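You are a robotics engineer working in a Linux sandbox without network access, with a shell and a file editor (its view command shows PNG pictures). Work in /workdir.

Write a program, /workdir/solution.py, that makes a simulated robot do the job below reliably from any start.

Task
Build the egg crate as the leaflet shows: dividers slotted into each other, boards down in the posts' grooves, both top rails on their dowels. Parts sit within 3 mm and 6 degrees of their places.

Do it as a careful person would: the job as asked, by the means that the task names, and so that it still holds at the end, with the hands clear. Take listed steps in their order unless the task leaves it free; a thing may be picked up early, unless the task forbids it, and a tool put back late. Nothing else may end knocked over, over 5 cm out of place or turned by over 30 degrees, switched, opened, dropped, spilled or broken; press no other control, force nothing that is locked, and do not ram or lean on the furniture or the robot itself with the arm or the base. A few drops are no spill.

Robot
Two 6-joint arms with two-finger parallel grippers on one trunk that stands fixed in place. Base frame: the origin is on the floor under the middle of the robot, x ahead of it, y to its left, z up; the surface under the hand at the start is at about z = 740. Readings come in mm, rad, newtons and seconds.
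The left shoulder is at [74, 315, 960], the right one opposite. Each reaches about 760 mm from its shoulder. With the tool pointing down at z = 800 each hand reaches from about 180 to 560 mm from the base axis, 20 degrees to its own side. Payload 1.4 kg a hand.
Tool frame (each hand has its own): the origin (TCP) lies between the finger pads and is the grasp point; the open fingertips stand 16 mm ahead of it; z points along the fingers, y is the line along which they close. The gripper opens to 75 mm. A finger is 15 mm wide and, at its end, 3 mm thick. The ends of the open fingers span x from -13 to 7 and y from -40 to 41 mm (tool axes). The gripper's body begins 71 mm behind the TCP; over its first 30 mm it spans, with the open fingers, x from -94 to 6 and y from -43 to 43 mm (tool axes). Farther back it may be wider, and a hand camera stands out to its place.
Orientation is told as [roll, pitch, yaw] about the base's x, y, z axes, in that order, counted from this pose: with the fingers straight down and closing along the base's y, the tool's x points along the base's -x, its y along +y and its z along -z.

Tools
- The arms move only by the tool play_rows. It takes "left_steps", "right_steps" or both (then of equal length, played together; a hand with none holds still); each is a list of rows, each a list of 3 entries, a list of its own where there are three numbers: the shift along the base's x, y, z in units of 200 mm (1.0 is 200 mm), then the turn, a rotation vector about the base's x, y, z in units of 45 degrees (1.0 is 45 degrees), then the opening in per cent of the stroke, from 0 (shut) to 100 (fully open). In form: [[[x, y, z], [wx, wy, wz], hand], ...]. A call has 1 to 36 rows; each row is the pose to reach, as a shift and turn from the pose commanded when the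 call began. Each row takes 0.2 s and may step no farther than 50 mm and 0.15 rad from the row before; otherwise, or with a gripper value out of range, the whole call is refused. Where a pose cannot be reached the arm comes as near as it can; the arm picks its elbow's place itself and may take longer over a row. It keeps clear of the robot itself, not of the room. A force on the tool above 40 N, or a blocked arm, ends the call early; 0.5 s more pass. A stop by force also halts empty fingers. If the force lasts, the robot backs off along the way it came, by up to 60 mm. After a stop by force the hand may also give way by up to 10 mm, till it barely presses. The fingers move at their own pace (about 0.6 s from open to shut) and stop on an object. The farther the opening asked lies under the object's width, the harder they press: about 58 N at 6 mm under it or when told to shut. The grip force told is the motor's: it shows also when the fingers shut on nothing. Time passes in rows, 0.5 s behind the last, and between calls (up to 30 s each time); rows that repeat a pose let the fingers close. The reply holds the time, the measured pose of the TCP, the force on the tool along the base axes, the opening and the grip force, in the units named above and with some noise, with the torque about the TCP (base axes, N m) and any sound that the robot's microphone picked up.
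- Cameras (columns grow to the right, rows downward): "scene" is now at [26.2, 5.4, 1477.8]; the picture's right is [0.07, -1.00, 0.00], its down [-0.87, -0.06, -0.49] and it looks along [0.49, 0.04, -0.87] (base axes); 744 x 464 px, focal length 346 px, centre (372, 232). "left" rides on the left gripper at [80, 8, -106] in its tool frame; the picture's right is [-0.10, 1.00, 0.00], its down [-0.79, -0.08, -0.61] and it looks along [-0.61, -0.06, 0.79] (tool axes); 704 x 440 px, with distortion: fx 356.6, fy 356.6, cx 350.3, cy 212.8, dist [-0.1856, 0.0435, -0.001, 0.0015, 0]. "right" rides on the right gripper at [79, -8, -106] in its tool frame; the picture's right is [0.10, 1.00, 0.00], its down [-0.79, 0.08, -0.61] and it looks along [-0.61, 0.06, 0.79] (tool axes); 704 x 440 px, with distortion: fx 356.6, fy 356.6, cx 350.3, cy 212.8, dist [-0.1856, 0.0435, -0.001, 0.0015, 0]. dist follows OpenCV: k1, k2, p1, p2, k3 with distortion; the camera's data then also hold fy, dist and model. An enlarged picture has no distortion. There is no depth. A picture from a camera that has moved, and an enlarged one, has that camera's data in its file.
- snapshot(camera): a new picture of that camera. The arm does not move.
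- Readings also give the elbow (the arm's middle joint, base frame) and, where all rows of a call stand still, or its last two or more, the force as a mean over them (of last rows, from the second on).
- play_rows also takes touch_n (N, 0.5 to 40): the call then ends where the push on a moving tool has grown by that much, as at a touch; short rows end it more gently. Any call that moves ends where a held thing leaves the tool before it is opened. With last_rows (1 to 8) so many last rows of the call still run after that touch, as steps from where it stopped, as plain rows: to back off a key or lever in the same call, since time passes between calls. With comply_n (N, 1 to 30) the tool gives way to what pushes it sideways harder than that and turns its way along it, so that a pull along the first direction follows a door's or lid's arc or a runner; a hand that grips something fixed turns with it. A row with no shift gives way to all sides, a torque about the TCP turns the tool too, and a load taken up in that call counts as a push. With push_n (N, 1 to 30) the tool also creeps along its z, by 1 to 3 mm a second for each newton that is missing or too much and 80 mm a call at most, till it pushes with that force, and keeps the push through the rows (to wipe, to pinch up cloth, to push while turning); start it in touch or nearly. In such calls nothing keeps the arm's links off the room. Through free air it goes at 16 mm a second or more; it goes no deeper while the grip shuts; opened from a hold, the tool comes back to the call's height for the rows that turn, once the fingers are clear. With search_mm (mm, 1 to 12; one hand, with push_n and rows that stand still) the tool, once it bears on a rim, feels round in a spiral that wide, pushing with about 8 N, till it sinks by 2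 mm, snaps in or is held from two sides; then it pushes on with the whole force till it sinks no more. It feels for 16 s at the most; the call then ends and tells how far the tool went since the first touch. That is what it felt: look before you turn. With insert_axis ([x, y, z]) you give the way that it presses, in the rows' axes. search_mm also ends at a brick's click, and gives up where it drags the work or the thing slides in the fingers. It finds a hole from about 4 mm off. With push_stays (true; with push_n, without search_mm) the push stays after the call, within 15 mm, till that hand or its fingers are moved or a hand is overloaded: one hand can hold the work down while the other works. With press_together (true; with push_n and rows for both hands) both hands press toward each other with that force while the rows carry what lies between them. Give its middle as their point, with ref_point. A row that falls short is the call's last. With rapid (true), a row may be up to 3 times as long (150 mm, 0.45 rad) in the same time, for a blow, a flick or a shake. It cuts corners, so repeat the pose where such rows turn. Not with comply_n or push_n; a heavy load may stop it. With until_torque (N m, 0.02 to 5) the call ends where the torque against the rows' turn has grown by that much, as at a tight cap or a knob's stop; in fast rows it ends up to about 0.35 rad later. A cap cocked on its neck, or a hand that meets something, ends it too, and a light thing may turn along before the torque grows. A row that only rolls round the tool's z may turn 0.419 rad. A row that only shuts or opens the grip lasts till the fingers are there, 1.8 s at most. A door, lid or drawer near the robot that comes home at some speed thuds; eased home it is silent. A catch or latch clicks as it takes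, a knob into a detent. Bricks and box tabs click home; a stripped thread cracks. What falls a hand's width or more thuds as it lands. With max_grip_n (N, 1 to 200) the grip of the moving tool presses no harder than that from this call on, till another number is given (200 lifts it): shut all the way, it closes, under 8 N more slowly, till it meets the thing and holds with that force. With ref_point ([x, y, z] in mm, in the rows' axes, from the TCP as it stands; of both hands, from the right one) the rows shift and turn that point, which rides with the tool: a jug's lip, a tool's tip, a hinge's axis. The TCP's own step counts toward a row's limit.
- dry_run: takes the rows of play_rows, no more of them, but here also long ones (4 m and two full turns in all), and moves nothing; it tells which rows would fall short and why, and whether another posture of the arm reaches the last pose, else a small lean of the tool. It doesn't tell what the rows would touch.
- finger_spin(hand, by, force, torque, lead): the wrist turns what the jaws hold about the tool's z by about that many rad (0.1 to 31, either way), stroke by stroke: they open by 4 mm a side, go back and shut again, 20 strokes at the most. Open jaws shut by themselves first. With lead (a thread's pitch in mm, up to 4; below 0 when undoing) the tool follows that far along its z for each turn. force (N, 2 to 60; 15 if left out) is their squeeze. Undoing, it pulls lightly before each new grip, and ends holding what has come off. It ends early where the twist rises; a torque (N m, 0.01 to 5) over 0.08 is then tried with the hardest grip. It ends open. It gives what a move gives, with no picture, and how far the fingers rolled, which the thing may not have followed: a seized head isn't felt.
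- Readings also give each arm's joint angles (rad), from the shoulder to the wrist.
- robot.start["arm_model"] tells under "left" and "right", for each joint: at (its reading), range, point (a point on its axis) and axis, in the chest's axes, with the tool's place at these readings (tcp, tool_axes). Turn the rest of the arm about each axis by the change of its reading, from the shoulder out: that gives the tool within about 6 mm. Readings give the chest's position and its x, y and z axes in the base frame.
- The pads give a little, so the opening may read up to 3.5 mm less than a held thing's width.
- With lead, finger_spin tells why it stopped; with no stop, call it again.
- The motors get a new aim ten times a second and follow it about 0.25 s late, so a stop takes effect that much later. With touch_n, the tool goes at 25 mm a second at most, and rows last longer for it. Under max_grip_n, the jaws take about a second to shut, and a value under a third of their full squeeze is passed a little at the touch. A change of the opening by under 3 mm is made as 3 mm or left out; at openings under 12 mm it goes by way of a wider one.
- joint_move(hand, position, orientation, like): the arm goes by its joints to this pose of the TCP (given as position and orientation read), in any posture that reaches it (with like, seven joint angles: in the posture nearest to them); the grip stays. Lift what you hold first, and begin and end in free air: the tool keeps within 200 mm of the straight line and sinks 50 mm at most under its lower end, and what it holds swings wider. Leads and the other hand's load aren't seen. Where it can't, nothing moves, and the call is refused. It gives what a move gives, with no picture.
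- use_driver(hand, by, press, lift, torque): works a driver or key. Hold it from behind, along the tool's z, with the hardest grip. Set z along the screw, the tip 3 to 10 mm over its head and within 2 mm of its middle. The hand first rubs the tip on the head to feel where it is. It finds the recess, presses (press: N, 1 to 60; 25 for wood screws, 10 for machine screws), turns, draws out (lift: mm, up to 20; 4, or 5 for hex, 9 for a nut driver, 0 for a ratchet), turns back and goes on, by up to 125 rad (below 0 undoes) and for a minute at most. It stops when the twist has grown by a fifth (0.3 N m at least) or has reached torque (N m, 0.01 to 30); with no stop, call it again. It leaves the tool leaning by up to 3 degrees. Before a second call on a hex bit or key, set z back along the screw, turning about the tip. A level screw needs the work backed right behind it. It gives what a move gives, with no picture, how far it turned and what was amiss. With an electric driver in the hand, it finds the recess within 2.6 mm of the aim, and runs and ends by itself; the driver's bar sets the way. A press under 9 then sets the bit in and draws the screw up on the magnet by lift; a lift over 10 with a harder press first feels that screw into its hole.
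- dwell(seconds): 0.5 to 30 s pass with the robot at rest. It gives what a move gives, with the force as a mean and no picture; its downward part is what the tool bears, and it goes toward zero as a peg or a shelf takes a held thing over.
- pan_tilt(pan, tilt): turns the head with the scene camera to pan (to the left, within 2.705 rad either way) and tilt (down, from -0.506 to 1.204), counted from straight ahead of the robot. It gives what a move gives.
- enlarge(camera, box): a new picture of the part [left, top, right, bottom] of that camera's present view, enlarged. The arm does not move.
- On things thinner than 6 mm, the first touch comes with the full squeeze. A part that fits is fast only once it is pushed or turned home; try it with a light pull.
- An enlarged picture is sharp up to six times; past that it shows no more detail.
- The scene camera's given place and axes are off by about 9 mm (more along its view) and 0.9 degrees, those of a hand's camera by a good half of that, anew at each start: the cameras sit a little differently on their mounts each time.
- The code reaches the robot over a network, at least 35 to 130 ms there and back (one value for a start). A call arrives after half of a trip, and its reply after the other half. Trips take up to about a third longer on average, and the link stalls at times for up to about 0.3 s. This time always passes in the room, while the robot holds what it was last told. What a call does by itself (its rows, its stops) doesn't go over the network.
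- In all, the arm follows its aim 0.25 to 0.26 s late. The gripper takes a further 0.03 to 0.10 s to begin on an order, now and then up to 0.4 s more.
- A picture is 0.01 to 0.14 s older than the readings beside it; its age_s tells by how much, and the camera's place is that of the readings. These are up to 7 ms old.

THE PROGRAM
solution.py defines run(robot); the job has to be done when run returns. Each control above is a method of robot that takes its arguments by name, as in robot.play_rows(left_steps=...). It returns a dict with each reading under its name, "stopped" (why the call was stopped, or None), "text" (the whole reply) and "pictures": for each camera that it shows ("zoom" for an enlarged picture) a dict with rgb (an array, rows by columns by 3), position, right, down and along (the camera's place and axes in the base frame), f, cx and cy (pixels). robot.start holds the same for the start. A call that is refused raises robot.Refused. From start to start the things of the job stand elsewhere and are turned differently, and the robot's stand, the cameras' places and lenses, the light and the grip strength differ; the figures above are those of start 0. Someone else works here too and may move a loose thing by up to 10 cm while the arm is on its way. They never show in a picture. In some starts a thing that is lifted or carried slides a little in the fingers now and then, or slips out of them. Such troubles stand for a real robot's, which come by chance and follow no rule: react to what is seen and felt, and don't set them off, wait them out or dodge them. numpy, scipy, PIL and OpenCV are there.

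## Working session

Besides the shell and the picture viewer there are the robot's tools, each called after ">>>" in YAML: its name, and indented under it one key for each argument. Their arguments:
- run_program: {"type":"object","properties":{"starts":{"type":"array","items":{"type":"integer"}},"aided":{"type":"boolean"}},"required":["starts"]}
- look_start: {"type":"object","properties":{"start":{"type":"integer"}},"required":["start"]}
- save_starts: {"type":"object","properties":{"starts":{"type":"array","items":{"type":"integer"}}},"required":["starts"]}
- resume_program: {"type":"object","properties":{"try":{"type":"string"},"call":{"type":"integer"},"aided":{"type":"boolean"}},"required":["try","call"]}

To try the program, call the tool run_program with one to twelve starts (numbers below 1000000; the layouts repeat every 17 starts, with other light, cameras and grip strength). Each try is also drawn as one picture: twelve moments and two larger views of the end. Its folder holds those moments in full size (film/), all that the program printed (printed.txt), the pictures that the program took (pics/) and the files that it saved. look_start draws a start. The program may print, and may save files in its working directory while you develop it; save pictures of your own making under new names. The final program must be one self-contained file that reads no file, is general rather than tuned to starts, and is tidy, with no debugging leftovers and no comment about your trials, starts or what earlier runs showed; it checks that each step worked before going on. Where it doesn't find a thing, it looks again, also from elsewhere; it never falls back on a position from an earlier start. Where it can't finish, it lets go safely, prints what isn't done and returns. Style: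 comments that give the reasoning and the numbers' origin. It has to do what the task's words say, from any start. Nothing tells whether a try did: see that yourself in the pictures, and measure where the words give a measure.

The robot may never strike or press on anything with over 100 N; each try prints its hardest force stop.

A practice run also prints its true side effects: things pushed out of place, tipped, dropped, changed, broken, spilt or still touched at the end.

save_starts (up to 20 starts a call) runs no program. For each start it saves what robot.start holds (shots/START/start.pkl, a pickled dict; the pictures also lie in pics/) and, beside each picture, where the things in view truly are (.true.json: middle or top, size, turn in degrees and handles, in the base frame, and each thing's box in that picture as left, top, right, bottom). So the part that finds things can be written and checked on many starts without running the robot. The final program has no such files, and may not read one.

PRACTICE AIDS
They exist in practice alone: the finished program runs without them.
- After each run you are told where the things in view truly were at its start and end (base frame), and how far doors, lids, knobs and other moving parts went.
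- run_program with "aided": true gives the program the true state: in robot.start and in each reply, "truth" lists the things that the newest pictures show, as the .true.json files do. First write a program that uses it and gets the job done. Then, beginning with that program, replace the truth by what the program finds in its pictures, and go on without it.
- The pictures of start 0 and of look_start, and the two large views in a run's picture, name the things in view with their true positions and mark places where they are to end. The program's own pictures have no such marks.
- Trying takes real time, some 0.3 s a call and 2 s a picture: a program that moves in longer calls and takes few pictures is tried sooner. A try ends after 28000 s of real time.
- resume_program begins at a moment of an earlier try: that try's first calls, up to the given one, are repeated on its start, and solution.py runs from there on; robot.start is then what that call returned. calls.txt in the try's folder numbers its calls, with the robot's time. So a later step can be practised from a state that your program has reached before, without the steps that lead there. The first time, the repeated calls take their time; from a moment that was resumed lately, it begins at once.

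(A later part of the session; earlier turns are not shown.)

```bash
cd /workdir; cat src/70_job.py | head -330
```

```text
# ----------------------------------------------------------------------------
# The job
# ----------------------------------------------------------------------------
# How far a part may sit off its place within its play: mm along, degrees about its axes.
PLAYS = {LONG: ((1.5, 0.3, 0.1), (0.7, 0.1, 0.2)), CROSS: ((0.7, 0.7, 0.15), (1, 0.15, 0.8)),
         POST: ((0.3, 0.3, 0.15), (0.6, 0.6, 2)), SIDE: ((0.5, 0.4, 0.15), (0.6, 0.1, 0.2)),
         END: ((0.5, 0.4, 0.15), (0.6, 0.1, 0.2)), RAIL: ((0.5, 0.5, 0.15), (0.5, 0.15, 0.3))}
HOVER = 3.5  # above a rim while lining up: the pulses scatter by about 1.5 mm in height


def gauge(frame, points, shift, turn_deg, drift=np.zeros(3)):
    """For Arm.settle: the errors of points and of the turn of a frame on the tool, in its axes and in tolerances.

    drift is the way that the points will go per mm of height, which is then no error."""
    R = frame[:3, :3]
    ways = (np.eye(3) - np.outer(drift * (1, 1, 0), EZ)) @ R.T / np.array(shift)[:, None]
    rows = [np.c_[ways, np.cross(point, ways)] for point in apply(frame, points)]
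    return np.vstack(rows + [np.c_[np.zeros((3, 3)), R.T / np.array(turn_deg)[:, None] / DEG]])


class Job(Planner):
    def __init__(self, robot):
        super().__init__(robot)
        self.ready = self.shaken = False
        self.work_place, self.errand, self.slid = None, None, {}
        # A fit or a plan with nothing to go on ends in a ValueError.
        self.troubles = Halt, ValueError, robot.Refused
        self.moves_left, self.slides_left = 45, 6  # 15 parts and 2 stands, and two more goes at each

    # -- getting about
    def travel(self, arm, goal, anyhow=False):
        if not arm.in_step:
            arm.synchronise()
        lack, legs = self.route(arm, drawn_in(goal))
        if lack > 15 and not anyhow:
            self.park(arm.partner)
            lack, legs = self.route(arm, drawn_in(goal))
        self.errand = arm, arm.links(goal)[-1]
        if lack > 15 and not anyhow:
            raise Halt(f"the {arm.name} arm has no free way")
        for leg in legs:
            if not arm.follow(leg):
                raise Halt(f"the {arm.name} arm met something on its way")

    def rest_angles(self, arm):
        """Out to the side, where the arm hides nothing from the head; a part is kept over the table."""
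        x, y, from_wall = (420, 440, 190) if arm.held else (230, 520, 155)
        y = min(y * arm.side, self.wall.local[1, 3] - from_wall)
        return arm.solve(tool_pose((x, y, 950), 50 * DEG * arm.side, 0))

    def parked(self, arm):
        return np.abs(arm.q - self.rest_angles(arm)).max() < 6 * DEG

    def park(self, arm):
        """An arm has to get out somehow, so it takes even a narrow way."""
        if not self.parked(arm):
            self.travel(arm, self.rest_angles(arm), anyhow=True)

    def watch(self, arm):
        goal = self.lookout(arm)
        if np.abs(arm.q - goal).max() > 6 * DEG:
            self.travel(arm, goal)
            self.look([self.view(arm), self.view(None, corners(self.floor))], self.floor)

    def prepare(self):
        for arm in self.arms:
            arm.synchronise()
            arm.follow([self.rest_angles(arm)])
        self.find_kit()
        for arm in self.arms:
            # Three unlike poses, high enough for the first 30 mm of error, bring that down to a few.
            for x, y, z, heading, tilt in ((280, 220, 960, -20, 0), (380, 400, 950, -75, 5), (370, 130, 930, 20, 12)):
                self.travel(arm, arm.solve(tool_pose((x, y * arm.side, z), heading * arm.side * DEG, tilt * DEG)))
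                view = self.view(arm)
                if z == 960:
                    self.find_fingers(arm, [self.wide[arm.name], view])
                self.look([view])
            self.park(arm)
        self.ready = True

    def study(self, arm, thing, *more, aside=False):
        """Looks at a thing from a hand and, enlarged, from the head and perhaps from the other hand."""
        points = np.vstack([corners(t, 20) for t in (thing, thing.parent or thing, *more) if t.shape])
        views = [self.view(arm), self.view(None, points)]
        if aside:
            views.append(self.view(arm.partner, points))
        self.look(views, thing, *more)
        return views

    # -- taking hold and letting go
    def grip(self, arm, thing, grasp, standoff=22):
        measure = gauge(np.eye(4), [(0, 0, TIP / 2)], (2, 0.8, 1.2), (1.2, 2, 1))

        def target(back):
            return thing.world @ grasp.take @ pose(-EZ * back)

        arm.open_to(grasp.opening)
        self.travel(arm, arm.solve(target(grasp.depth + standoff)))
        self.study(arm, thing)
        for back in [grasp.depth + short for short in (22, 5) if short < standoff] + [0]:
            arm.glide(target(back))
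            arm.settle(target(back), measure / 2, 4)
            self.study(arm, thing)
        if arm.settle(target(0), measure, 6) > 3:
            self.study(arm, thing)
            if arm.settle(target(0), measure, 8) > 4:
                raise Changed(thing) if thing.fallen else Halt(f"the fingers did not get round the {thing.name}")
        arm.open_to(0)
        # The pads give by up to 3.5 mm.
        if not max(grasp.width - 4.5, 1.2) < arm.width < grasp.width + 3:
            raise Changed(thing) if thing.fallen else Halt(f"the fingers closed to {arm.width} mm on the {thing.name}")

    def seize(self, arm, part, grasp):
        """The pads square a gripped part up; within their plane it stays as it was, and may slide later."""
        offset = twist_between(np.eye(4), inv(arm.hand.world) @ part.world @ grasp.take)
        part.parent, part.place, part.restless, arm.held = arm.hand, None, True, part
        part.local = nudge(np.eye(4), offset * (1, 0, 1, 0, 1, 0)) @ inv(grasp.hold)
        rocking = 0.4 if grasp.width < 30 else 2  # a board that is held by its edges can rock
        part.doubt = doubt((2, 0.5, 2), (rocking, 2, 0.4), grasp.hold)
        part.wander = doubt((2, 0.05, 2), (rocking / 8, 2, 0.05), grasp.hold)

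    def holding(self, arm):
        """The grasp that an arm has by now on its part."""
        hold = inv(arm.held.local)
        return Grasps(hold, hold, *np.array([arm.width, min(round(arm.width) + 1 + 2 * MARGIN, STROKE), 20, 0]))

    def pick(self, move):
        arm, part = move.arm, move.part
        racks = [part.parent] if part.parent else []
        self.grip(arm, part, move.grasp)
        self.seize(arm, part, move.grasp)
        if self.entered(part) is None:
            self.lift(arm, 24)
        views = self.study(arm, part, *racks)
        if part.fallen:
            self.turn_to_fit(part, views)

    def let_go(self, arm):
        arm.play([arm.q] * 2)
        arm.held = None
        arm.open_to(arm.width + 1 + 2 * MARGIN)

    def withdraw(self, arm, way=42):
        arm.follow(drawn_in(arm.line(arm.hand.world, arm.hand.world @ pose(-EZ * way))), 60)

    def put_down(self, arm, spot):
        """Lays the held part on the table."""
        part = arm.held
        self.travel(arm, arm.solve(shifted(spot, EZ * 16) @ inv(part.local)))
        self.study(arm, part)
        self.lower(arm, part, shifted(spot, -EZ))
        arm.play([arm.q] * 2)
        part.rest_on_table()
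        self.let_go(arm)
        self.withdraw(arm)
        self.study(arm, part)

    def set_aside(self, arm):
        self.put_down(arm, self.lay_aside(arm.held, [(0, Move(arm, arm.held, self.holding(arm)))]).place)

    def clear_away(self, part, swept=()):
        move = self.lay_aside(part, self.pickings(part), swept)
        self.park(move.arm.partner)
        self.pick(move)
        self.put_down(move.arm, move.place)

    def hand_over(self, move):
        taker, giver, part = move.arm, move.arm.partner, move.part
        self.park(taker)
        self.travel(giver, giver.solve(move.place @ inv(part.local)))
        self.study(giver, part)
        self.grip(taker, part, move.grasp, HANDOVER_WAY - move.grasp.depth)
        giver.held = None
        self.seize(taker, part, move.grasp)
        self.let_go(giver)
        self.withdraw(giver, HANDOVER_WAY)
        views = self.study(taker, part, aside=True)
        if part.fallen:
            self.turn_to_fit(part, views)

    # -- sliding the floor or a stand
    def drag(self, arm, thing, path):
        """Draws the gripped thing along a path, about 25 mm at a time, and looks where it has got to."""
        hold, lag = inv(thing.world) @ arm.hand.world, np.zeros(6)
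        rim = apply(inv(thing.world), corners(thing))
        for i, goal in enumerate(path):
            if i + 1 < len(path) and np.abs(apply(goal, rim) - corners(thing)).max() < 20:
                continue
            aims = arm.line(arm.hand.world, goal @ hold)
            # About 3 N overcome the table's friction; a light lift keeps the hand from adding to it.
            pull = 3 * unit((goal @ hold - arm.hand.world)[:3, 3] * (1, 1, 0)) + EZ
            if not arm.follow(aims, 50, arm.pressing(pull, arm.hand.world[:3, 3]) + lag):
                raise Halt(f"the {thing.name} sticks")
            lag = np.clip(lag + 0.5 * (aims[-1] - arm.q), -3 * DEG, 3 * DEG)
            T = arm.hand.world @ inv(hold)
            thing.local, thing.doubt = flat(*T[:2, 3], thing.local[2, 3], yaw_of(T)), sliding(4, 3)
            self.study(arm, thing)
            if np.abs(apply(goal, rim) - corners(thing)).max() > 30:
                raise Halt(f"the {thing.name} does not follow")

    def slide(self, thing, path):
        for part in self.in_the_way(thing, path):
            self.clear_away(part, [Frame(T, t.shape) for t in self.family(thing)
                                   for T in path[::2] @ inv(thing.world) @ t.world])
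        while len(path) > 1:
            arm, grasp, count = self.handle(thing, path)
            if count < 2:
                raise Halt(f"the {thing.name} cannot be slid any farther")
            self.park(arm.partner)
            self.grip(arm, thing, grasp)
            self.drag(arm, thing, path[1:count])
            self.let_go(arm)
            self.withdraw(arm)
            self.study(arm, thing)
            path = path[count - 1:]

    def rest_of(self, stand, path):
        """What is left of a stand's path; nothing if someone else has moved it off that."""
        rim = apply(inv(stand.world), corners(stand))
        away = np.array([np.abs(apply(T, rim) - corners(stand)).max() for T in path])
        return path[away.argmin():] if away.min() < 35 else path[:0]

    def bring_in(self, stand):
        """Slides a stand into reach, or on from where a mishap has left it. Tells whether there was a way to go."""
        path = self.rest_of(stand, self.slid[stand]) if stand in self.slid else []
        if not len(path):
            path = self.stand_slide(stand)
            if path is None:
                return False
            self.slid[stand] = path
        if len(path) < 2 or not self.slides_left:
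            return False
        self.slides_left -= 1
        self.slide(stand, path)
        return True

    def slide_back(self):
        """A stand that someone else has moved since stays where they put it."""
        stand = list(self.slid)[-1]
        path = self.rest_of(stand, self.slid[stand][::-1])
        if len(path) > 1:
            self.slide(stand, path)
        del self.slid[stand]

    # -- putting a part in
    def rims(self, kind, place, height):
        """How far the parts that guide a part's two ends are off their places at a height, along and across."""
        mates = [t for t in self.things if t.kind is MATES[kind] and t.place is not None]
        offsets = np.zeros((2, 2))
        for i, end in enumerate((-SPAN[kind], SPAN[kind]) if mates else ()):
            point = apply(place, (end, 0, min(height, SLOT_END) if kind is CROSS else height))
            mate = min(mates, key=lambda t: np.linalg.norm(t.place[:2, 3] - point[:2]))
            offsets[i] = (apply(mate.local @ inv(mate.place), point) - point) @ place[:3, :2]
        return offsets

    def opening(self, kind, place, gate):
        """A gate over a place, in the room, shifted and turned with the parts that form its rim."""
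        along, across = np.clip(self.rims(kind, place, gate.height), -gate.follows, gate.follows).T
        yaw = (across[1] - across[0]) / (2 * SPAN[kind])
        return self.floor.world @ place @ flat(along[gate.ends].mean(), across.mean(), 0, yaw) @ gate.pose

    def way_in(self, part, place):
        """The gates as things stand. Long dividers that lean unlike each other are caught one by one.

        A slot binds on a divider that leans 11 degrees against it, so the end over the one that leans more
        outwards dips first. It draws that one parallel to the other, and levels out if that leans outwards too."""
        if part.kind is not CROSS or self.tied():
            return gates(part.kind)
        lean = self.rims(CROSS, place, SLOT_END)[:, 0]
        outward, above = lean * (-1, 1), self.heights(part, self.floor.world @ place) - SLOT_END
        caught = above < -2
        low = (outward - 0.3 * above + 20 * caught).argmax()
        level = np.ptp(lean) < 2.4 and (caught.sum() != 1 or outward[1 - low] > 2)
        return gates(CROSS, 0 if level else 2 * low - 1, abs(lean.mean()) > 1)

    def wedged(self, kind, place):
        """A board that has missed a groove drives its posts 5 mm or more apart."""
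        return kind in (SIDE, END) and np.diff(self.rims(kind, place, POST_HEIGHT)[:, 0])[0] > 4.5

    def heights(self, part, goal):
        """How far the two guided points of a part are above where a pose has them."""
        ends = np.outer((-1, 1), EX * SPAN[part.kind])
        return (apply(part.world, ends) - apply(goal, ends))[:, 2]

    def passed(self, part, place, gate, depth, tries=0):
        """Whether the part is so far past a rim, or stands on the floor, where a divider has to be in its place too."""
        goal = self.opening(part.kind, place, gate)
        heights = self.heights(part, goal)[gate.ends]
        if gate.height:
            return heights.max() < -depth
        off = twist_between(goal, part.world)
        stray = {LONG: abs(off[0]) / 2, CROSS: abs(off[1]) + abs(off[5]) * CLIP_Y}.get(part.kind, 0)
        # What a stiff hold keeps from the last millimetres drops home when it is let go.
        extra = (0, 0.2, 0.6, 2.5, 2.5)[tries]
        return heights.mean() < 1.2 + extra and heights.max() < 2 + extra and stray < 0.9 + 0.2 * tries

    def hover(self, arm, part, goal, gate):
        """The tool's pose just above a gate from which the shoulder's pitch alone takes the part through it.

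        Joints break free at different moments, so a straight start strays by more than the chamfers take.
        Also gives the measure for settling there, and the part's rise per radian of that pitch."""
        q = arm.solve(shifted(goal, -EZ * 0.7) @ inv(part.local))
        swing = point_slopes(arm.links(q), goal[:3, 3])[0, :, 1]
        ends = np.outer((-1, 1), EX * SPAN[part.kind]) - EZ * TENON * (part.kind is POST)
        measure = gauge(part.local, ends, (*gate.slack, 1.3), (1.2, 1.5, 1.2), goal[:3, :3].T @ swing / swing[2])
        return arm.links(q + np.eye(6)[1] * (HOVER + 0.7) / swing[2])[-1], measure, swing[2]

    def lower(self, arm, part, goal, force=4.0):
        """Takes the held part down to a pose in short steps, pushing where its guides hold it back."""
        for _ in range(8):
            start = self.heights(part, goal).mean()
            if start < 2:
                break
            step = shifted(goal, EZ * max(start - 16, 0) * (start > 20))
            arm.glide(step @ inv(part.local), 40)
            if self.heights(part, step).mean() > 3:
                arm.glide(step @ inv(part.local), 40, push=arm.pressing(-EZ * force, part.world[:3, 3]))
                arm.play([arm.q])
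            if start - self.heights(part, goal).mean() < 1:
                break

    def press(self, arm, part, force):
        arm.play([arm.q + arm.pressing(-EZ * force, part.world[:3, 3])] * 2 + [arm.q])

    def swing(self, arm, part, goal, rise, depth):
        """Pitches the shoulder till the part is so far past a gate."""
        for _ in range(3):
            left = self.heights(part, goal).mean() + depth
            if left > 1:
                arm.pulse(-np.eye(6)[1] * left / rise)
```

```bash
cd /workdir; sed -n 330,650p src/70_job.py
```

```text
                arm.pulse(-np.eye(6)[1] * left / rise)

    def thread(self, arm, part, place):
        """Looks, and deals with the first gate that the part has not passed. Tells whether it got through all."""
        tries, stage, patience, strained = [0] * len(gates(part.kind)), 0, 0, 0
        while max(tries) < 4 and strained < 2:
            self.study(arm, part, self.floor, aside=True)
            if self.wedged(part.kind, place) and self.heights(part, self.floor.world @ place).max() < POST_HEIGHT:
                return False
            way = self.way_in(part, place)
            while stage and not self.passed(part, place, way[stage - 1], 0.3):
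                stage -= 1
            while self.passed(part, place, way[stage], 2, tries[stage]):
                stage += 1
                if stage == len(way):
                    return True
            gate = way[stage]
            goal = self.opening(part.kind, place, gate)
            off = twist_between(goal, part.world)
            if (stage or off[2] < 0) and (np.abs(off[:2]).max() > 9 or np.abs(off[3:]).max() > 13 * DEG):
                return False
            if gate.slack is None:
                # Its guides take it home.
                self.lower(arm, part, goal, 3 + 2 * tries[stage])
                self.press(arm, part, 7 + 2 * tries[stage])
                tries[stage] += 1
                continue
            if not patience:
                # After two misses the pictures are not trusted to the half millimetre.
                dither = self.rng.normal(size=2) * 0.8 * (tries[stage] > 1)
            # The post that a board lies against gives way by up to 4 mm, so each new go leans on it farther.
            along = 0.8 * tries[stage] * np.sign(gate.pose[0, 3]) or dither[0]
            above, measure, rise = self.hover(arm, part, goal @ pose((along, dither[1], 0)), gate)
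            miss = twist_between(above, arm.hand.world)
            if np.abs(measure @ miss).max() > 1.15 + 0.2 * patience:
                if np.linalg.norm(miss[:3]) > 5:
                    self.lower(arm, part, shifted(above @ part.local, EZ * 4))
                    arm.glide(shifted(above, EZ * 1.5), 40)
                patience += 1
                strained += arm.settle(above, measure) > 3 or patience > 5
                continue
            self.swing(arm, part, goal, rise, 3 if gate.height else 0.5)
            if gate.height or tries[stage]:
                self.lower(arm, part, shifted(goal, -EZ * (4.5 if gate.height else 2)), 3 + tries[stage])
            tries[stage], patience, strained = tries[stage] + 1, 0, 0
        return False

    def lift(self, arm, height):
        """Straight up, in short steps: long ones stray enough to take the neighbours along."""
        start = arm.hand.world
        for z in np.linspace(0, height, int(height / 13) + 2)[1:]:
            arm.follow(drawn_in(arm.line(arm.hand.world, shifted(start, EZ * z))), 40)

    def insert(self, arm, part, place):
        """Up to three goes from above; a part that others rest on is only pushed down, never drawn out."""
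        kind = part.kind
        for _ in range(3):
            start = shifted(self.opening(kind, place, gates(kind)[0]), EZ * 18)
            fresh = self.entered(part) is None
            if fresh:
                self.travel(arm, arm.solve(start @ inv(part.local)))
            if self.thread(arm, part, place):
                return
            # Past the hand a board's tilt shows to 2 degrees only, so near home it is let go and measured afresh.
            nearly = fresh and kind in (SIDE, END) and self.heights(part, self.floor.world @ place).max() < 10
            if (self.buried(part) or nearly and not self.wedged(kind, place)) and self.entered(part) is not None:
                return
            self.lift(arm, max(-self.heights(part, start).min() - 6, 5))
            self.study(arm, part, self.floor, aside=True)
        raise Halt(f"the {part.name} does not go in")

    def seat(self, part):
        """Counts a part as built in if it sits inside the task's 3 mm and 6 degrees, well inside if still free."""
        place = self.entered(part)
        if place is not None:
            goal = self.floor.world @ place
            off = twist_between(goal, part.world)
            # A long divider is free to tip, till the cross dividers hold it better than its hidden ends show.
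            off[0 if self.tied() else 3] *= part.kind is not LONG
            # A board's ends are hidden in the grooves, which leave it half a millimetre. Outside one it is 15 mm off.
            off[[0, 1, 3]] *= part.kind not in (SIDE, END)
            # Under both rails little of a board shows, and it has only 2 mm of room.
            capped = part.kind in (SIDE, END) and not self.vacant(RAIL)
            off[2] *= not capped
            down = self.heights(part, goal).max() < 3 + 3 * capped
            mm, degrees = (3, 6) if self.buried(part) else (2.5, 4.5)
            within = down and np.linalg.norm(off[:3]) < mm and np.linalg.norm(off[3:]) < degrees * DEG
            # Between boards a post is off only while one of them wedges it; the rails will prove it upright.
            if within or part.kind is POST and self.buried(part):
                part.attach(self.floor)
                part.place, part.fallen = place, False
        for placed in (t for t in self.things if t.place is not None):
            placed.restless = placed.kind is LONG and not self.tied()
            tipping = doubt(0, (5 * placed.restless, 0, 0), pose(EZ * 3.5))
            placed.doubt = placed.wander = doubt(*PLAYS[placed.kind]) + tipping

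    def release(self, arm, part):
        """Lets go of a part in its place, and sees whether it stays."""
        arm.play([arm.q] * 2)
        part.attach(self.floor)
        part.doubt = part.wander = doubt(0.8, (5 if part.kind is LONG else 1, 0.7, 0.7))
        self.let_go(arm)
        self.study(arm, part, self.floor, aside=True)
        self.withdraw(arm)
        views = self.study(arm, part, self.floor, aside=True)
        if part.kind is POST and part.fallen:
            self.turn_to_fit(part, views, upright=True)
        self.seat(part)
        self.shaken = part.place is None

    def deliver(self, arm, planned=None):
        """Builds in the held part, or passes it to the other hand if it cannot be built in as it is held."""
        part, place = arm.held, self.entered(arm.held)
        if place is None:
            grasp = self.holding(arm)
            places, costs = self.deliveries(arm, part, grasp[None], lenient=True)
            costs = costs[:, 0] + oddness(part.kind, grasp.hold) - [3 * np.array_equal(p, planned) for p in places]
            if costs.min() > HANDOVER_COST:
                cost, move = self.handover(arm, part, grasp)
                if cost < min(costs.min(), NEVER):
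                    return self.hand_over(move)
            if costs.min() > 40:
                return self.set_aside(arm)
            place = places[costs.argmin()]
        self.watch(arm.partner)
        self.insert(arm, part, place)
        self.release(arm, part)

    # -- the whole
    def advance(self, kind):
        """Does the next thing that is needed to build in a part of this kind."""
        for arm in self.arms:
            if arm.held:
                return self.deliver(arm) if arm.held.kind is kind else self.set_aside(arm)
        for part in self.family(self.floor)[1:]:
            if part.kind is not kind and part.place is None and self.entered(part) is None:
                return self.clear_away(part)
        # What has fallen goes first, as it may lie on the others; if they are in its way, they do.
        strays = [[t] for t in self.loose(kind) if t.fallen or t.parent is self.floor]
        for parts in filter(None, strays + [[t for t in self.loose(kind) if [t] not in strays]]):
            move, stand = self.next_move(parts), parts[0].parent
            if move is None and parts not in strays and stand and stand.kind in RACKS[:2] and self.bring_in(stand):
                return
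            move = move or self.fetch(parts[0])
            if move:
                self.watch(move.arm.partner)
                self.pick(move)
                return self.deliver(move.arm, move.place)
        self.work_place = None
        raise Halt(f"no {kind.name} is in reach")

    def inspect(self):
        """With the hands clear, measures every part afresh from three sides."""
        for arm in self.arms:
            self.watch(arm)
        parts = self.family(self.floor)[1:]
        views = [self.view(arm, corners(self.floor, 40)) for arm in (None, *self.arms)]
        for part in parts:
            # A long divider that is not tied can slide along its clips while most of its edges still fit.
            slides = part.kind is LONG and not self.tied()
            part.restless = slides or part.place is None
            part.doubt = doubt(0.7, 0.8) if part.place is not None else doubt(2, 2)
            part.wander = doubt((10 if slides else 0.7, 0.7, 0.7), 0.8)
        self.look(views, self.floor)
        for part in parts:
            part.place = None
        for part in sorted(parts, key=lambda t: -LEAFLET.index(t.kind)):
            count, share = support(self.marks, part)
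            if count > 30 and share < 0.3:
                self.lose(part)
            else:
                self.seat(part)
        self.shaken = False

    def undone(self):
        return [kind for kind in LEAFLET if self.vacant(kind)]

    def build(self):
        while self.moves_left:
            self.moves_left -= 1
            while self.missing:
                self.find_fallen(self.missing[0])
            if self.work_place is None or np.abs(corners(self.floor) - self.work_place).max() > 40:
                path = self.floor_slide()
                # With no good place for it, the floor stays, and the parts are handed over as needed.
                if path is not None:
                    self.slide(self.floor, path)
                self.work_place = corners(self.floor)
            if self.shaken:
                self.inspect()
            elif self.undone():
                self.advance(self.undone()[0])
            elif self.slid:
                self.slide_back()
            else:
                self.inspect()
                if not self.undone():
                    return

    # -- after trouble
    def get_clear(self):
        """Brings both hands out of the work; only a part that is truly held stays in the fingers."""
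        reply = self.robot.dwell(seconds=1.0)
        for arm in self.arms:
            arm.read(reply)
            if arm.has_lost():
                self.lose(arm.held)
                arm.held = None
        for arm in sorted(self.arms, key=lambda a: a.held is not None):
            if not arm.in_step:
                arm.synchronise()
            if arm.held and self.buried(arm.held) and self.entered(arm.held) is not None:
                arm.held.attach(self.floor)
                arm.held = None
            if arm.held is None and arm.grip == 0:
                self.let_go(arm)
            if arm.held is None and self.gaps(arm, arm.q[None])[0] < 20:
                self.withdraw(arm)
            elif arm.held and self.entered(arm.held) is not None:
                self.lift(arm, ENTRY[arm.held.kind] + 5)
        for arm in sorted(self.arms, key=lambda a: a.held is not None):
            self.park(arm)

    def recover(self, trouble):
        self.errand[0].mishaps.append(self.errand[1])
        self.shaken = len(self.family(self.floor)) > 1
        for arm in self.arms:
            # Pulses against a contact have taught nothing about the joints' friction.
            arm.stickiness, arm.in_step = np.zeros((2, 6)), False
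        self.get_clear()
        for arm in self.arms:
            # A wrong fit may have spoilt the estimate of the arm's errors, so it is trusted less.
            arm.doubt += FIRST_DOUBT / 20
            if arm.held:
                arm.held.doubt = arm.held.doubt + 20 * arm.held.wander
                self.study(arm, arm.held)
        self.take_stock(getattr(trouble, "thing", None))

    def bears_out(self, part, views, loose, least):
        """Fits a missing part's edges, and tells whether so large a share of them shows."""
        screens = self.things + [part, self.trunk]
        self.turn_to_fit(part, views)
        hunt(views, [part], screens, part, loose, self.rng)
        count, share = support(fit(views, [part], screens, {part: loose}, (2, 1))[0])
        return count > 40 and share > least

    def find_fallen(self, part):
        """Looks for a missing part from the head, and then with a hand from one side after another."""
        kind, last, chart = part.kind, part.world, height_chart(self.things)
        for arm in self.arms:
            self.park(arm)
        clues = [self.clues(self.view(), kind)]
        for reach in (80, 80, 160, 300):
            spot = (locate(kind, clues, chart, self.open_table, last, reach, self.rng)[0] @ kind.middle)[:3, 3]
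            views = [self.view(None, spot + box_points(np.full(3, -110), np.full(3, 110), 1e3) * (1, 1, 0.3))]
            clues.append(self.clues(views[0], kind))
            part.local, score = locate(kind, [clues[0], clues[-1]], chart, self.open_table, last, reach, self.rng)
            # On the open table one view is enough, and a hand would see nothing there to tell its own place by.
            if score > 1 and part.over_table()[3] < 9:
                part.rest_on_table()
                free = clearance(carried(part.world, outline_balls(part)), self.things, table=0) > 0
                if free and self.bears_out(part, views, part.doubt, 0.65):
                    break
            cost, goal, arm = self.overlook(part, [c.view.camera.world[:3, 3] for c in clues])
            if cost > NEVER / 2:
                continue
            arm.open_to(STROKE)
            self.travel(arm, goal)
            views.append(self.view(arm))
            with suppress(Changed):
                self.look(views[::-1])
            views[1].camera = Frame(arm.camera.world)
            clues.append(self.clues(views[1], kind))
            part.local, score = locate(kind, clues[1:], chart, self.open_table, last, reach, self.rng)
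            if score > 0.5 and self.bears_out(part, views, doubt(1.5, 1.5, kind.middle), 0.5):
                break
            self.park(arm)
        else:
            part.local = last
            raise Halt(f"the {part.name} could not be found")
        self.adopt(part)
        self.seat(part)

    def abandon(self, arm):
        """Lays a held part aside or, failing that, lowers it where it is till it touches, and lets go."""
        if arm.held:
            with suppress(*self.troubles):
                self.set_aside(arm)
        if arm.held:
            with suppress(*self.troubles):
                down = shifted(arm.hand.world, EZ * (TABLE - corners(arm.held)[:, 2].min()))
                arm.play(drawn_in(arm.line(arm.hand.world, down)), touch_n=15)
            self.let_go(arm)
            self.withdraw(arm)

    def finish(self):
        """Lets go of whatever is still held, takes the hands away and tells what is left."""
        for step in (self.get_clear, *[partial(self.abandon, arm) for arm in self.arms], self.get_clear):
            with suppress(*self.troubles):
                step()
        left = [f"{len(self.vacant(kind))} {kind.name}" for kind in self.undone()]
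        print("Not built in: " + ", ".join(left) if left else "The crate is built.")


def run(robot):
    job, trouble = Job(robot), None
    for _ in range(14):
        try:
            if not job.ready:
                job.prepare()
            elif trouble:
                job.recover(trouble)
            job.build()
            break
        except job.troubles as why:
            print("Trouble:", why)
            trouble = why
    job.finish()
```

```bash
cd /workdir; cat src/40_kinematics.py; sed -n 1,110p src/45_arm.py
```

```text
# ----------------------------------------------------------------------------
# The arm's geometry. Joints, alike for both arms and all 0 with the upper arm upright and the rest
# ahead: turn about z, three pitches about y, the wrist's swing about z, the roll about the tool.
# Lengths and ranges are those of robot.start["arm_model"].
# ----------------------------------------------------------------------------
LINKS = np.array([(0, 0, 0), (20, 0, 0), (0, 0, 264), (245, 0, 60), (74, 0, 0), (0, 0, 0)], float)
AXES = [2, 1, 1, 1, 2, 0]
FLANGE = pose((166.3, 0, -44), [(0, 0, 1), (0, 1, 0), (-1, 0, 0)])
# The turn stops where the arm would pass the trunk. The elbow stops 26 degrees short of straight:
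# beyond that the robot bends it by itself, by about a degree at each call.
LOW = np.array([-110, -88, -50, -88, -88, -118]) * DEG
HIGH = np.array([110, 118, 84, 88, 88, 118]) * DEG
DOWN = np.diag([-1.0, 1.0, -1.0])  # the tool's axes at orientation [0, 0, 0]


def about(axis, angle):
    """Poses that turn about a coordinate axis, for angles of any array shape."""
    T = np.tile(np.eye(4), (*np.shape(angle), 1, 1))
    i, j = (axis + 1) % 3, (axis + 2) % 3
    T[..., i, i] = T[..., j, j] = np.cos(angle)
    T[..., j, i] = np.sin(angle)
    T[..., i, j] = -np.sin(angle)
    return T


def chain(shoulder, q):
    """The poses of the six links and of the tool."""
    frames, T = [], shoulder
    for i in range(6):
        T = T @ pose(LINKS[i]) @ about(AXES[i], q[..., i])
        frames.append(T)
    return frames + [T @ FLANGE]


def joints_for(shoulder, tool):
    """The joint angles, elbow up, for tool poses; out of reach the elbow comes out beyond its range."""
    T = inv(shoulder) @ tool @ inv(FLANGE)
    x, y, z = np.moveaxis(T[..., :3, 3], -1, 0)
    turn = np.arctan2(y, x)
    R = about(2, -turn) @ T
    # The pitch is counted from straight down, so that it never has to wrap.
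    pitch = QUARTER + np.arctan2(-R[..., 0, 0], -R[..., 2, 0])
    swing = np.arcsin(np.clip(R[..., 1, 0], -1, 1))
    roll = np.arctan2(-R[..., 1, 2], R[..., 1, 1])
    out = np.hypot(x, y) - LINKS[1, 0] - LINKS[4, 0] * np.cos(pitch)
    up = z + LINKS[4, 0] * np.sin(pitch)
    upper, fore = LINKS[2, 2], np.linalg.norm(LINKS[3])
    cosine = (out ** 2 + up ** 2 - upper ** 2 - fore ** 2) / (2 * upper * fore)
    bend = np.arccos(np.clip(cosine, -1, 1)) - np.maximum(cosine - 1, 0)
    lean = np.arctan2(out, up) - np.arctan2(fore * np.sin(bend), upper + fore * np.cos(bend))
    elbow = bend - np.arctan2(LINKS[3, 0], LINKS[3, 2])
    return np.stack([turn, lean, elbow, pitch - lean - elbow, swing, roll], -1)


def headroom(q):
    """How far the nearest joint is from the end of its range; a stretched elbow needs 1 degree a mm."""
    return np.minimum((q - LOW) * [1, 1, 0.5, 1, 1, 1], HIGH - q).min(-1)


def drawn_in(q):
    """Joint angles with an overstretched elbow bent into its range; the tool keeps its direction."""
    excess = np.maximum(LOW[2] - q[..., 2:3], 0)
    return np.clip(q + excess * [0, -0.5, 1, -0.5, 0, 0], LOW, HIGH)


def point_slopes(frames, points):
    """The velocities of points on the tool for each joint: points by 3 by 6."""
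    axes = np.array([T[:3, axis] for T, axis in zip(frames, AXES)])
    origins = np.array([T[:3, 3] for T in frames[:6]])
    return np.cross(axes, np.reshape(points, (-1, 1, 3)) - origins).transpose(0, 2, 1)


def tool_pose(p, heading, tilt):
    """Fingers down and leaning by tilt towards the heading; the camera is on the other side."""
    return pose(p, rot((0, 0, heading)) @ rot((0, -tilt, 0)) @ DOWN)


# ----------------------------------------------------------------------------
# The gripper's outline in the tool's axes, measured in pictures of the hands
# ----------------------------------------------------------------------------
STROKE, TIP = 75.0, 16.0
# A finger is a plate, straight on the camera's side at x = 7: z, its far edge's x, its thickness.
FINGER = np.array([(TIP, -7, 2), (-11, -28, 6), (-40, -52, 17), (-52, -68, 21.5), (-65, -92, 23.3), (-73, -94, 23.3)])


@cache
def gripper_balls(opening):
    """Balls (x, y, z, radius) that cover the hand, small and close together at the fingertips."""
    balls = []
    for z in (16, 12, 8, 3, -2, -8, -14, -21, -28, -36, -45, -55):
        far, thick = (np.interp(-z, -FINGER[:, 0], FINGER[:, k]) for k in (1, 2))
        for x in np.linspace(far, 7, 4 if z > 0 else 6):
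            balls += [(x, side * (opening / 2 + y), z, 0) for side in (-1, 1) for y in (0, thick)]
    wide = max(opening / 2 + 12, 32)
    balls += [(x, y, -78, 14) for x in (-82, -57, -31, -5) for y in np.linspace(-wide, wide, 4)]
    balls += [(-44, 0, z, 42) for z in (-120, -160, -200)]
    balls += [(x, 0, -120, 10) for x in (15, 35, 55)] + [(85, 0, -112, 22)]
    return np.array(balls)


def arm_balls(frames):
    """Balls that cover the upper arm and the forearm."""
    shoulder, elbow, wrist = (frames[i][..., :3, 3] for i in (1, 2, 3))
    centres = [a + (b - a) * s for a, b in ((shoulder, elbow), (elbow, wrist)) for s in (0.25, 0.5, 0.75, 1)]
    centres = np.stack(centres, -2)
    return np.concatenate([centres, np.full((*centres.shape[:-1], 1), 55.0)], -1)


def carried(tools, balls):
    """Balls in the tool's axes, brought to tool poses."""
    centres = balls[:, :3] @ np.swapaxes(tools[..., :3, :3], -1, -2) + tools[..., None, :3, 3]
    return np.concatenate([centres, np.broadcast_to(balls[:, 3:], (*centres.shape[:-1], 1))], -1)


def clearance(balls, bodies, table=TABLE, enough=30.0):
    """The smallest gap between each set of balls and the table or the bodies' boxes."""
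    row = balls.reshape(-1, 4)
    gap = np.minimum(row[:, 2] - row[:, 3] - table, enough)
    for body in bodies:
        T, boxes = body.world, body.shape.boxes
        lo, hi = boxes[:, 0].min(0), boxes[:, 1].max(0)
        local = (row[:, :3] - T[:3, 3]) @ T[:3, :3]
        near = np.flatnonzero((np.maximum(lo - local, local - hi).max(1) < row[:, 3] + enough))
        for lo, hi in boxes if len(near) else []:
            beyond = np.maximum(lo - local[near], local[near] - hi)
            distance = np.linalg.norm(np.maximum(beyond, 0), axis=1) + np.minimum(beyond.max(1), 0)
            gap[near] = np.minimum(gap[near], distance - row[near, 3])
    return gap.reshape(balls.shape[:-1]).min(-1)


def finger_corners(opening, side, rows):
    return np.array([(x, side * (opening / 2 + y), z) for z, far, thick in FINGER[rows]
                     for x in (far, 7) for y in (0, thick)])


def fingers_shape(opening):
    """The fingertips' outline as the hand's own camera sees it: the near outer edge and the pad's far edge."""
    shape = Shape()
    for side in (-1, 1):
        outer = [(7, thick, z) for z, _, thick in FINGER[:2]]
        inner = [(7, 0, TIP)] + [(far, 0, z) for z, far, _ in FINGER[:2]]
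        for line in (outer, inner):
            line = (np.array(line) + (0, opening / 2 + 0.25, 0)) * (1, side, 1)
            shape.edges += [(a, b, EX, EX, False) for a, b in zip(line, line[1:])]
    return shape


# Boxes that cover the arm in pictures: (link, corner, corner). The first is the gripper's slide.
COVERS = [(link, box_points(np.array(lo, float), np.array(hi, float), 25)) for link, lo, hi in [
    (6, (-96, -46, -95), (7, 46, -63)), (6, (-76, -32, -170), (-12, 32, -90)), (6, (-20, -20, -138), (108, 20, -92)),
    (3, (-40, -42, -45), (112, 42, 95)), (2, (-45, -52, -45), (285, 52, 105)), (1, (-50, -58, -60), (50, 58, 310))]]
# ----------------------------------------------------------------------------
# Driving a soft arm with friction, whose readings are off by degrees
# ----------------------------------------------------------------------------
ROW = 0.2
# Measured on the arms: how far a joint trails its command in steady motion; the shortest pulse that
# moves it at all, forth and back, with what each N m of load adds to that; the share of the rest
# of a pulse that it then follows, and how much that scatters.
TRAIL = np.array([0.42, 1.5, 0.9, 1.35, 1.15, 0.7]) * DEG
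BREAKAWAY = np.array([[0.7, 0.28, 0.85, 1.34, 1.26, 0.91], [0.7, 0.1, 1.4, 1.46, 1.26, 0.91]]) * DEG
LOAD_FRICTION, LOAD_HELP = np.array([[0, 0.19, 0, 0.14, 0, 0], [0, 0.05, 0, 0.22, 0, 0]]) * DEG
FOLLOWS = np.array([0.85, 1.0, 0.77, 0.78, 0.74, 0.73])
SCATTER = np.array([0.07, 0.11, 0.16, 0.16, 0.13, 0.1]) * DEG
STIFFNESS = np.array([80, 80, 80, 10, 10, 10]) * 1000.0  # N mm per rad, from the give under known loads
PLAY = np.array([0.05, 0, 0, 0, 0.035, 0.05]) * DEG  # gravity takes up the play of the three pitch joints
# The readings' errors are estimated from pictures as the work goes on: joint offsets, sag per N m,
# the place of the shoulder and that of the fingers on the flange. This is their covariance at first.
FIRST_DOUBT = np.diag(np.r_[np.full(6, 1.8 * DEG), np.array([0.01, 0.1, 0.15, 0.4, 0.3, 0.3]) * DEG,
                            spread((12, 12, 7), 0.5), spread(2, 0.6)] ** 2)
SUBSETS = (np.arange(1, 64)[:, None] >> np.arange(6)) & 1 > 0


class Halt(Exception):
    """Something that the step in hand cannot go on from."""


def gravity_torques(frames):
    """The weight's torque on each joint in N m, with rough masses: it only scales the fitted sag."""
    at = [T[..., :3, 3] for T in frames]
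    hand = at[6] - 40 * frames[6][..., :3, 0] - 85 * frames[6][..., :3, 2]
    loads = [(1, (at[1] + at[2]) / 2, 0.0137), (2, (at[2] + at[3]) / 2, 0.0098), (3, (at[3] + at[4]) / 2, 0.0044),
             (4, at[4], 0.0039), (5, hand, 0.0069)]
    return np.stack([sum((np.cross(c - at[j], -EZ * weight) * frames[j][..., :3, AXES[j]]).sum(-1)
                         for link, c, weight in loads if link >= j) for j in range(6)], -1)


class Arm:
    def __init__(self, robot, name):
        self.robot, self.name = robot, name
        self.side = 1 if name == "left" else -1
        x, y, _ = robot.start["arm_model"][name]["point"][0]
        self.shoulder = pose((x, y, round(robot.start["chest position"][2])))
        self.errors = np.zeros(24)
        self.errors[9] = 0.4 * DEG
        self.doubt = FIRST_DOUBT.copy()
        self.stickiness = np.zeros((2, 6))  # what this arm needs beyond BREAKAWAY
        self.hand, self.held, self.grip = Frame(np.eye(4)), None, 100.0
        self.q = self.aim = self.partner = None
        self.slack, self.mishaps = np.zeros(6), []
        self.read(robot.start)
        self.aim, self.in_step = self.q, False
        given = inv(chain(self.shoulder, self.q)[-1]) @ given_pose(robot.start["pictures"][name])
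        self.camera = Frame(given, parent=self.hand)

    # -- where the hand truly is
    def bias(self, q, errors):
        return errors[:6] + errors[6:12] * gravity_torques(chain(self.shoulder, q)) + self.slack

    def links(self, q, errors=None):
        """The true poses of the links and the tool at the readings q."""
        errors = self.errors if errors is None else errors
        frames = chain(nudge(self.shoulder, errors[12:18]), q + self.bias(q, errors))
        return frames[:6] + [nudge(frames[6], errors[18:])]

    def true_angles(self, tools):
        return joints_for(nudge(self.shoulder, self.errors[12:18]), tools @ inv(nudge(np.eye(4), self.errors[18:])))

    def solve(self, tools):
        """The readings at which the tool truly has these poses."""
        q = self.true_angles(tools)
        return q - self.bias(q - self.errors[:6], self.errors)

    def error_slopes(self):
        here = self.links(self.q)[-1]
        return np.array([twist_between(here, self.links(self.q, self.errors + 1e-4 * e)[-1])
                         for e in np.eye(24)]).T * 1e4

    def hand_doubt(self):
        H = self.error_slopes()
        return H @ self.doubt @ H.T

    def learn(self, covariance):
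        """Takes over the hand's pose as fitted to pictures, and its covariance (a Kalman step)."""
        H = self.error_slopes()
        prior = H @ self.doubt @ H.T
        gain = self.doubt @ H.T @ np.linalg.inv(prior)
        keep = np.eye(24) - gain @ H
        self.doubt = keep @ self.doubt @ keep.T + gain @ covariance @ gain.T
        for _ in range(2):
            self.errors = self.errors + gain @ twist_between(self.links(self.q)[-1], self.hand.local)
        self.hand.local = self.links(self.q)[-1]

    def read(self, reply):
        R = Rotation.from_euler("xyz", reply[self.name + "_orientation"]).as_matrix() @ DOWN
        before, self.q = self.q, joints_for(self.shoulder, pose(reply[self.name + "_position"], R))
        self.width = reply[self.name + "_gripper_width"]
        if before is not None:
            moved = self.q - before
            self.slack = np.clip(self.slack - moved, -PLAY, PLAY)
            # What the model leaves out, about 0.1 degrees a joint, changes as the arm moves; the play at once.
            self.doubt[:6, :6] += np.diag((0.1 * DEG) ** 2 * min(1, 0.001 + np.abs(moved).max() / 0.2)
                                          + (0.03 * DEG) ** 2 * (np.abs(moved) > 0.1 * DEG))
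        self.hand.local = self.links(self.q)[-1]

    def has_lost(self):
        """The thinnest part reads 3 mm between the pads."""
        return self.held is not None and self.width < 1.2

    # -- commands
    def play(self, aims, **options):
        """Commands one row for each set of joint angles. Tells whether all rows ran."""
```

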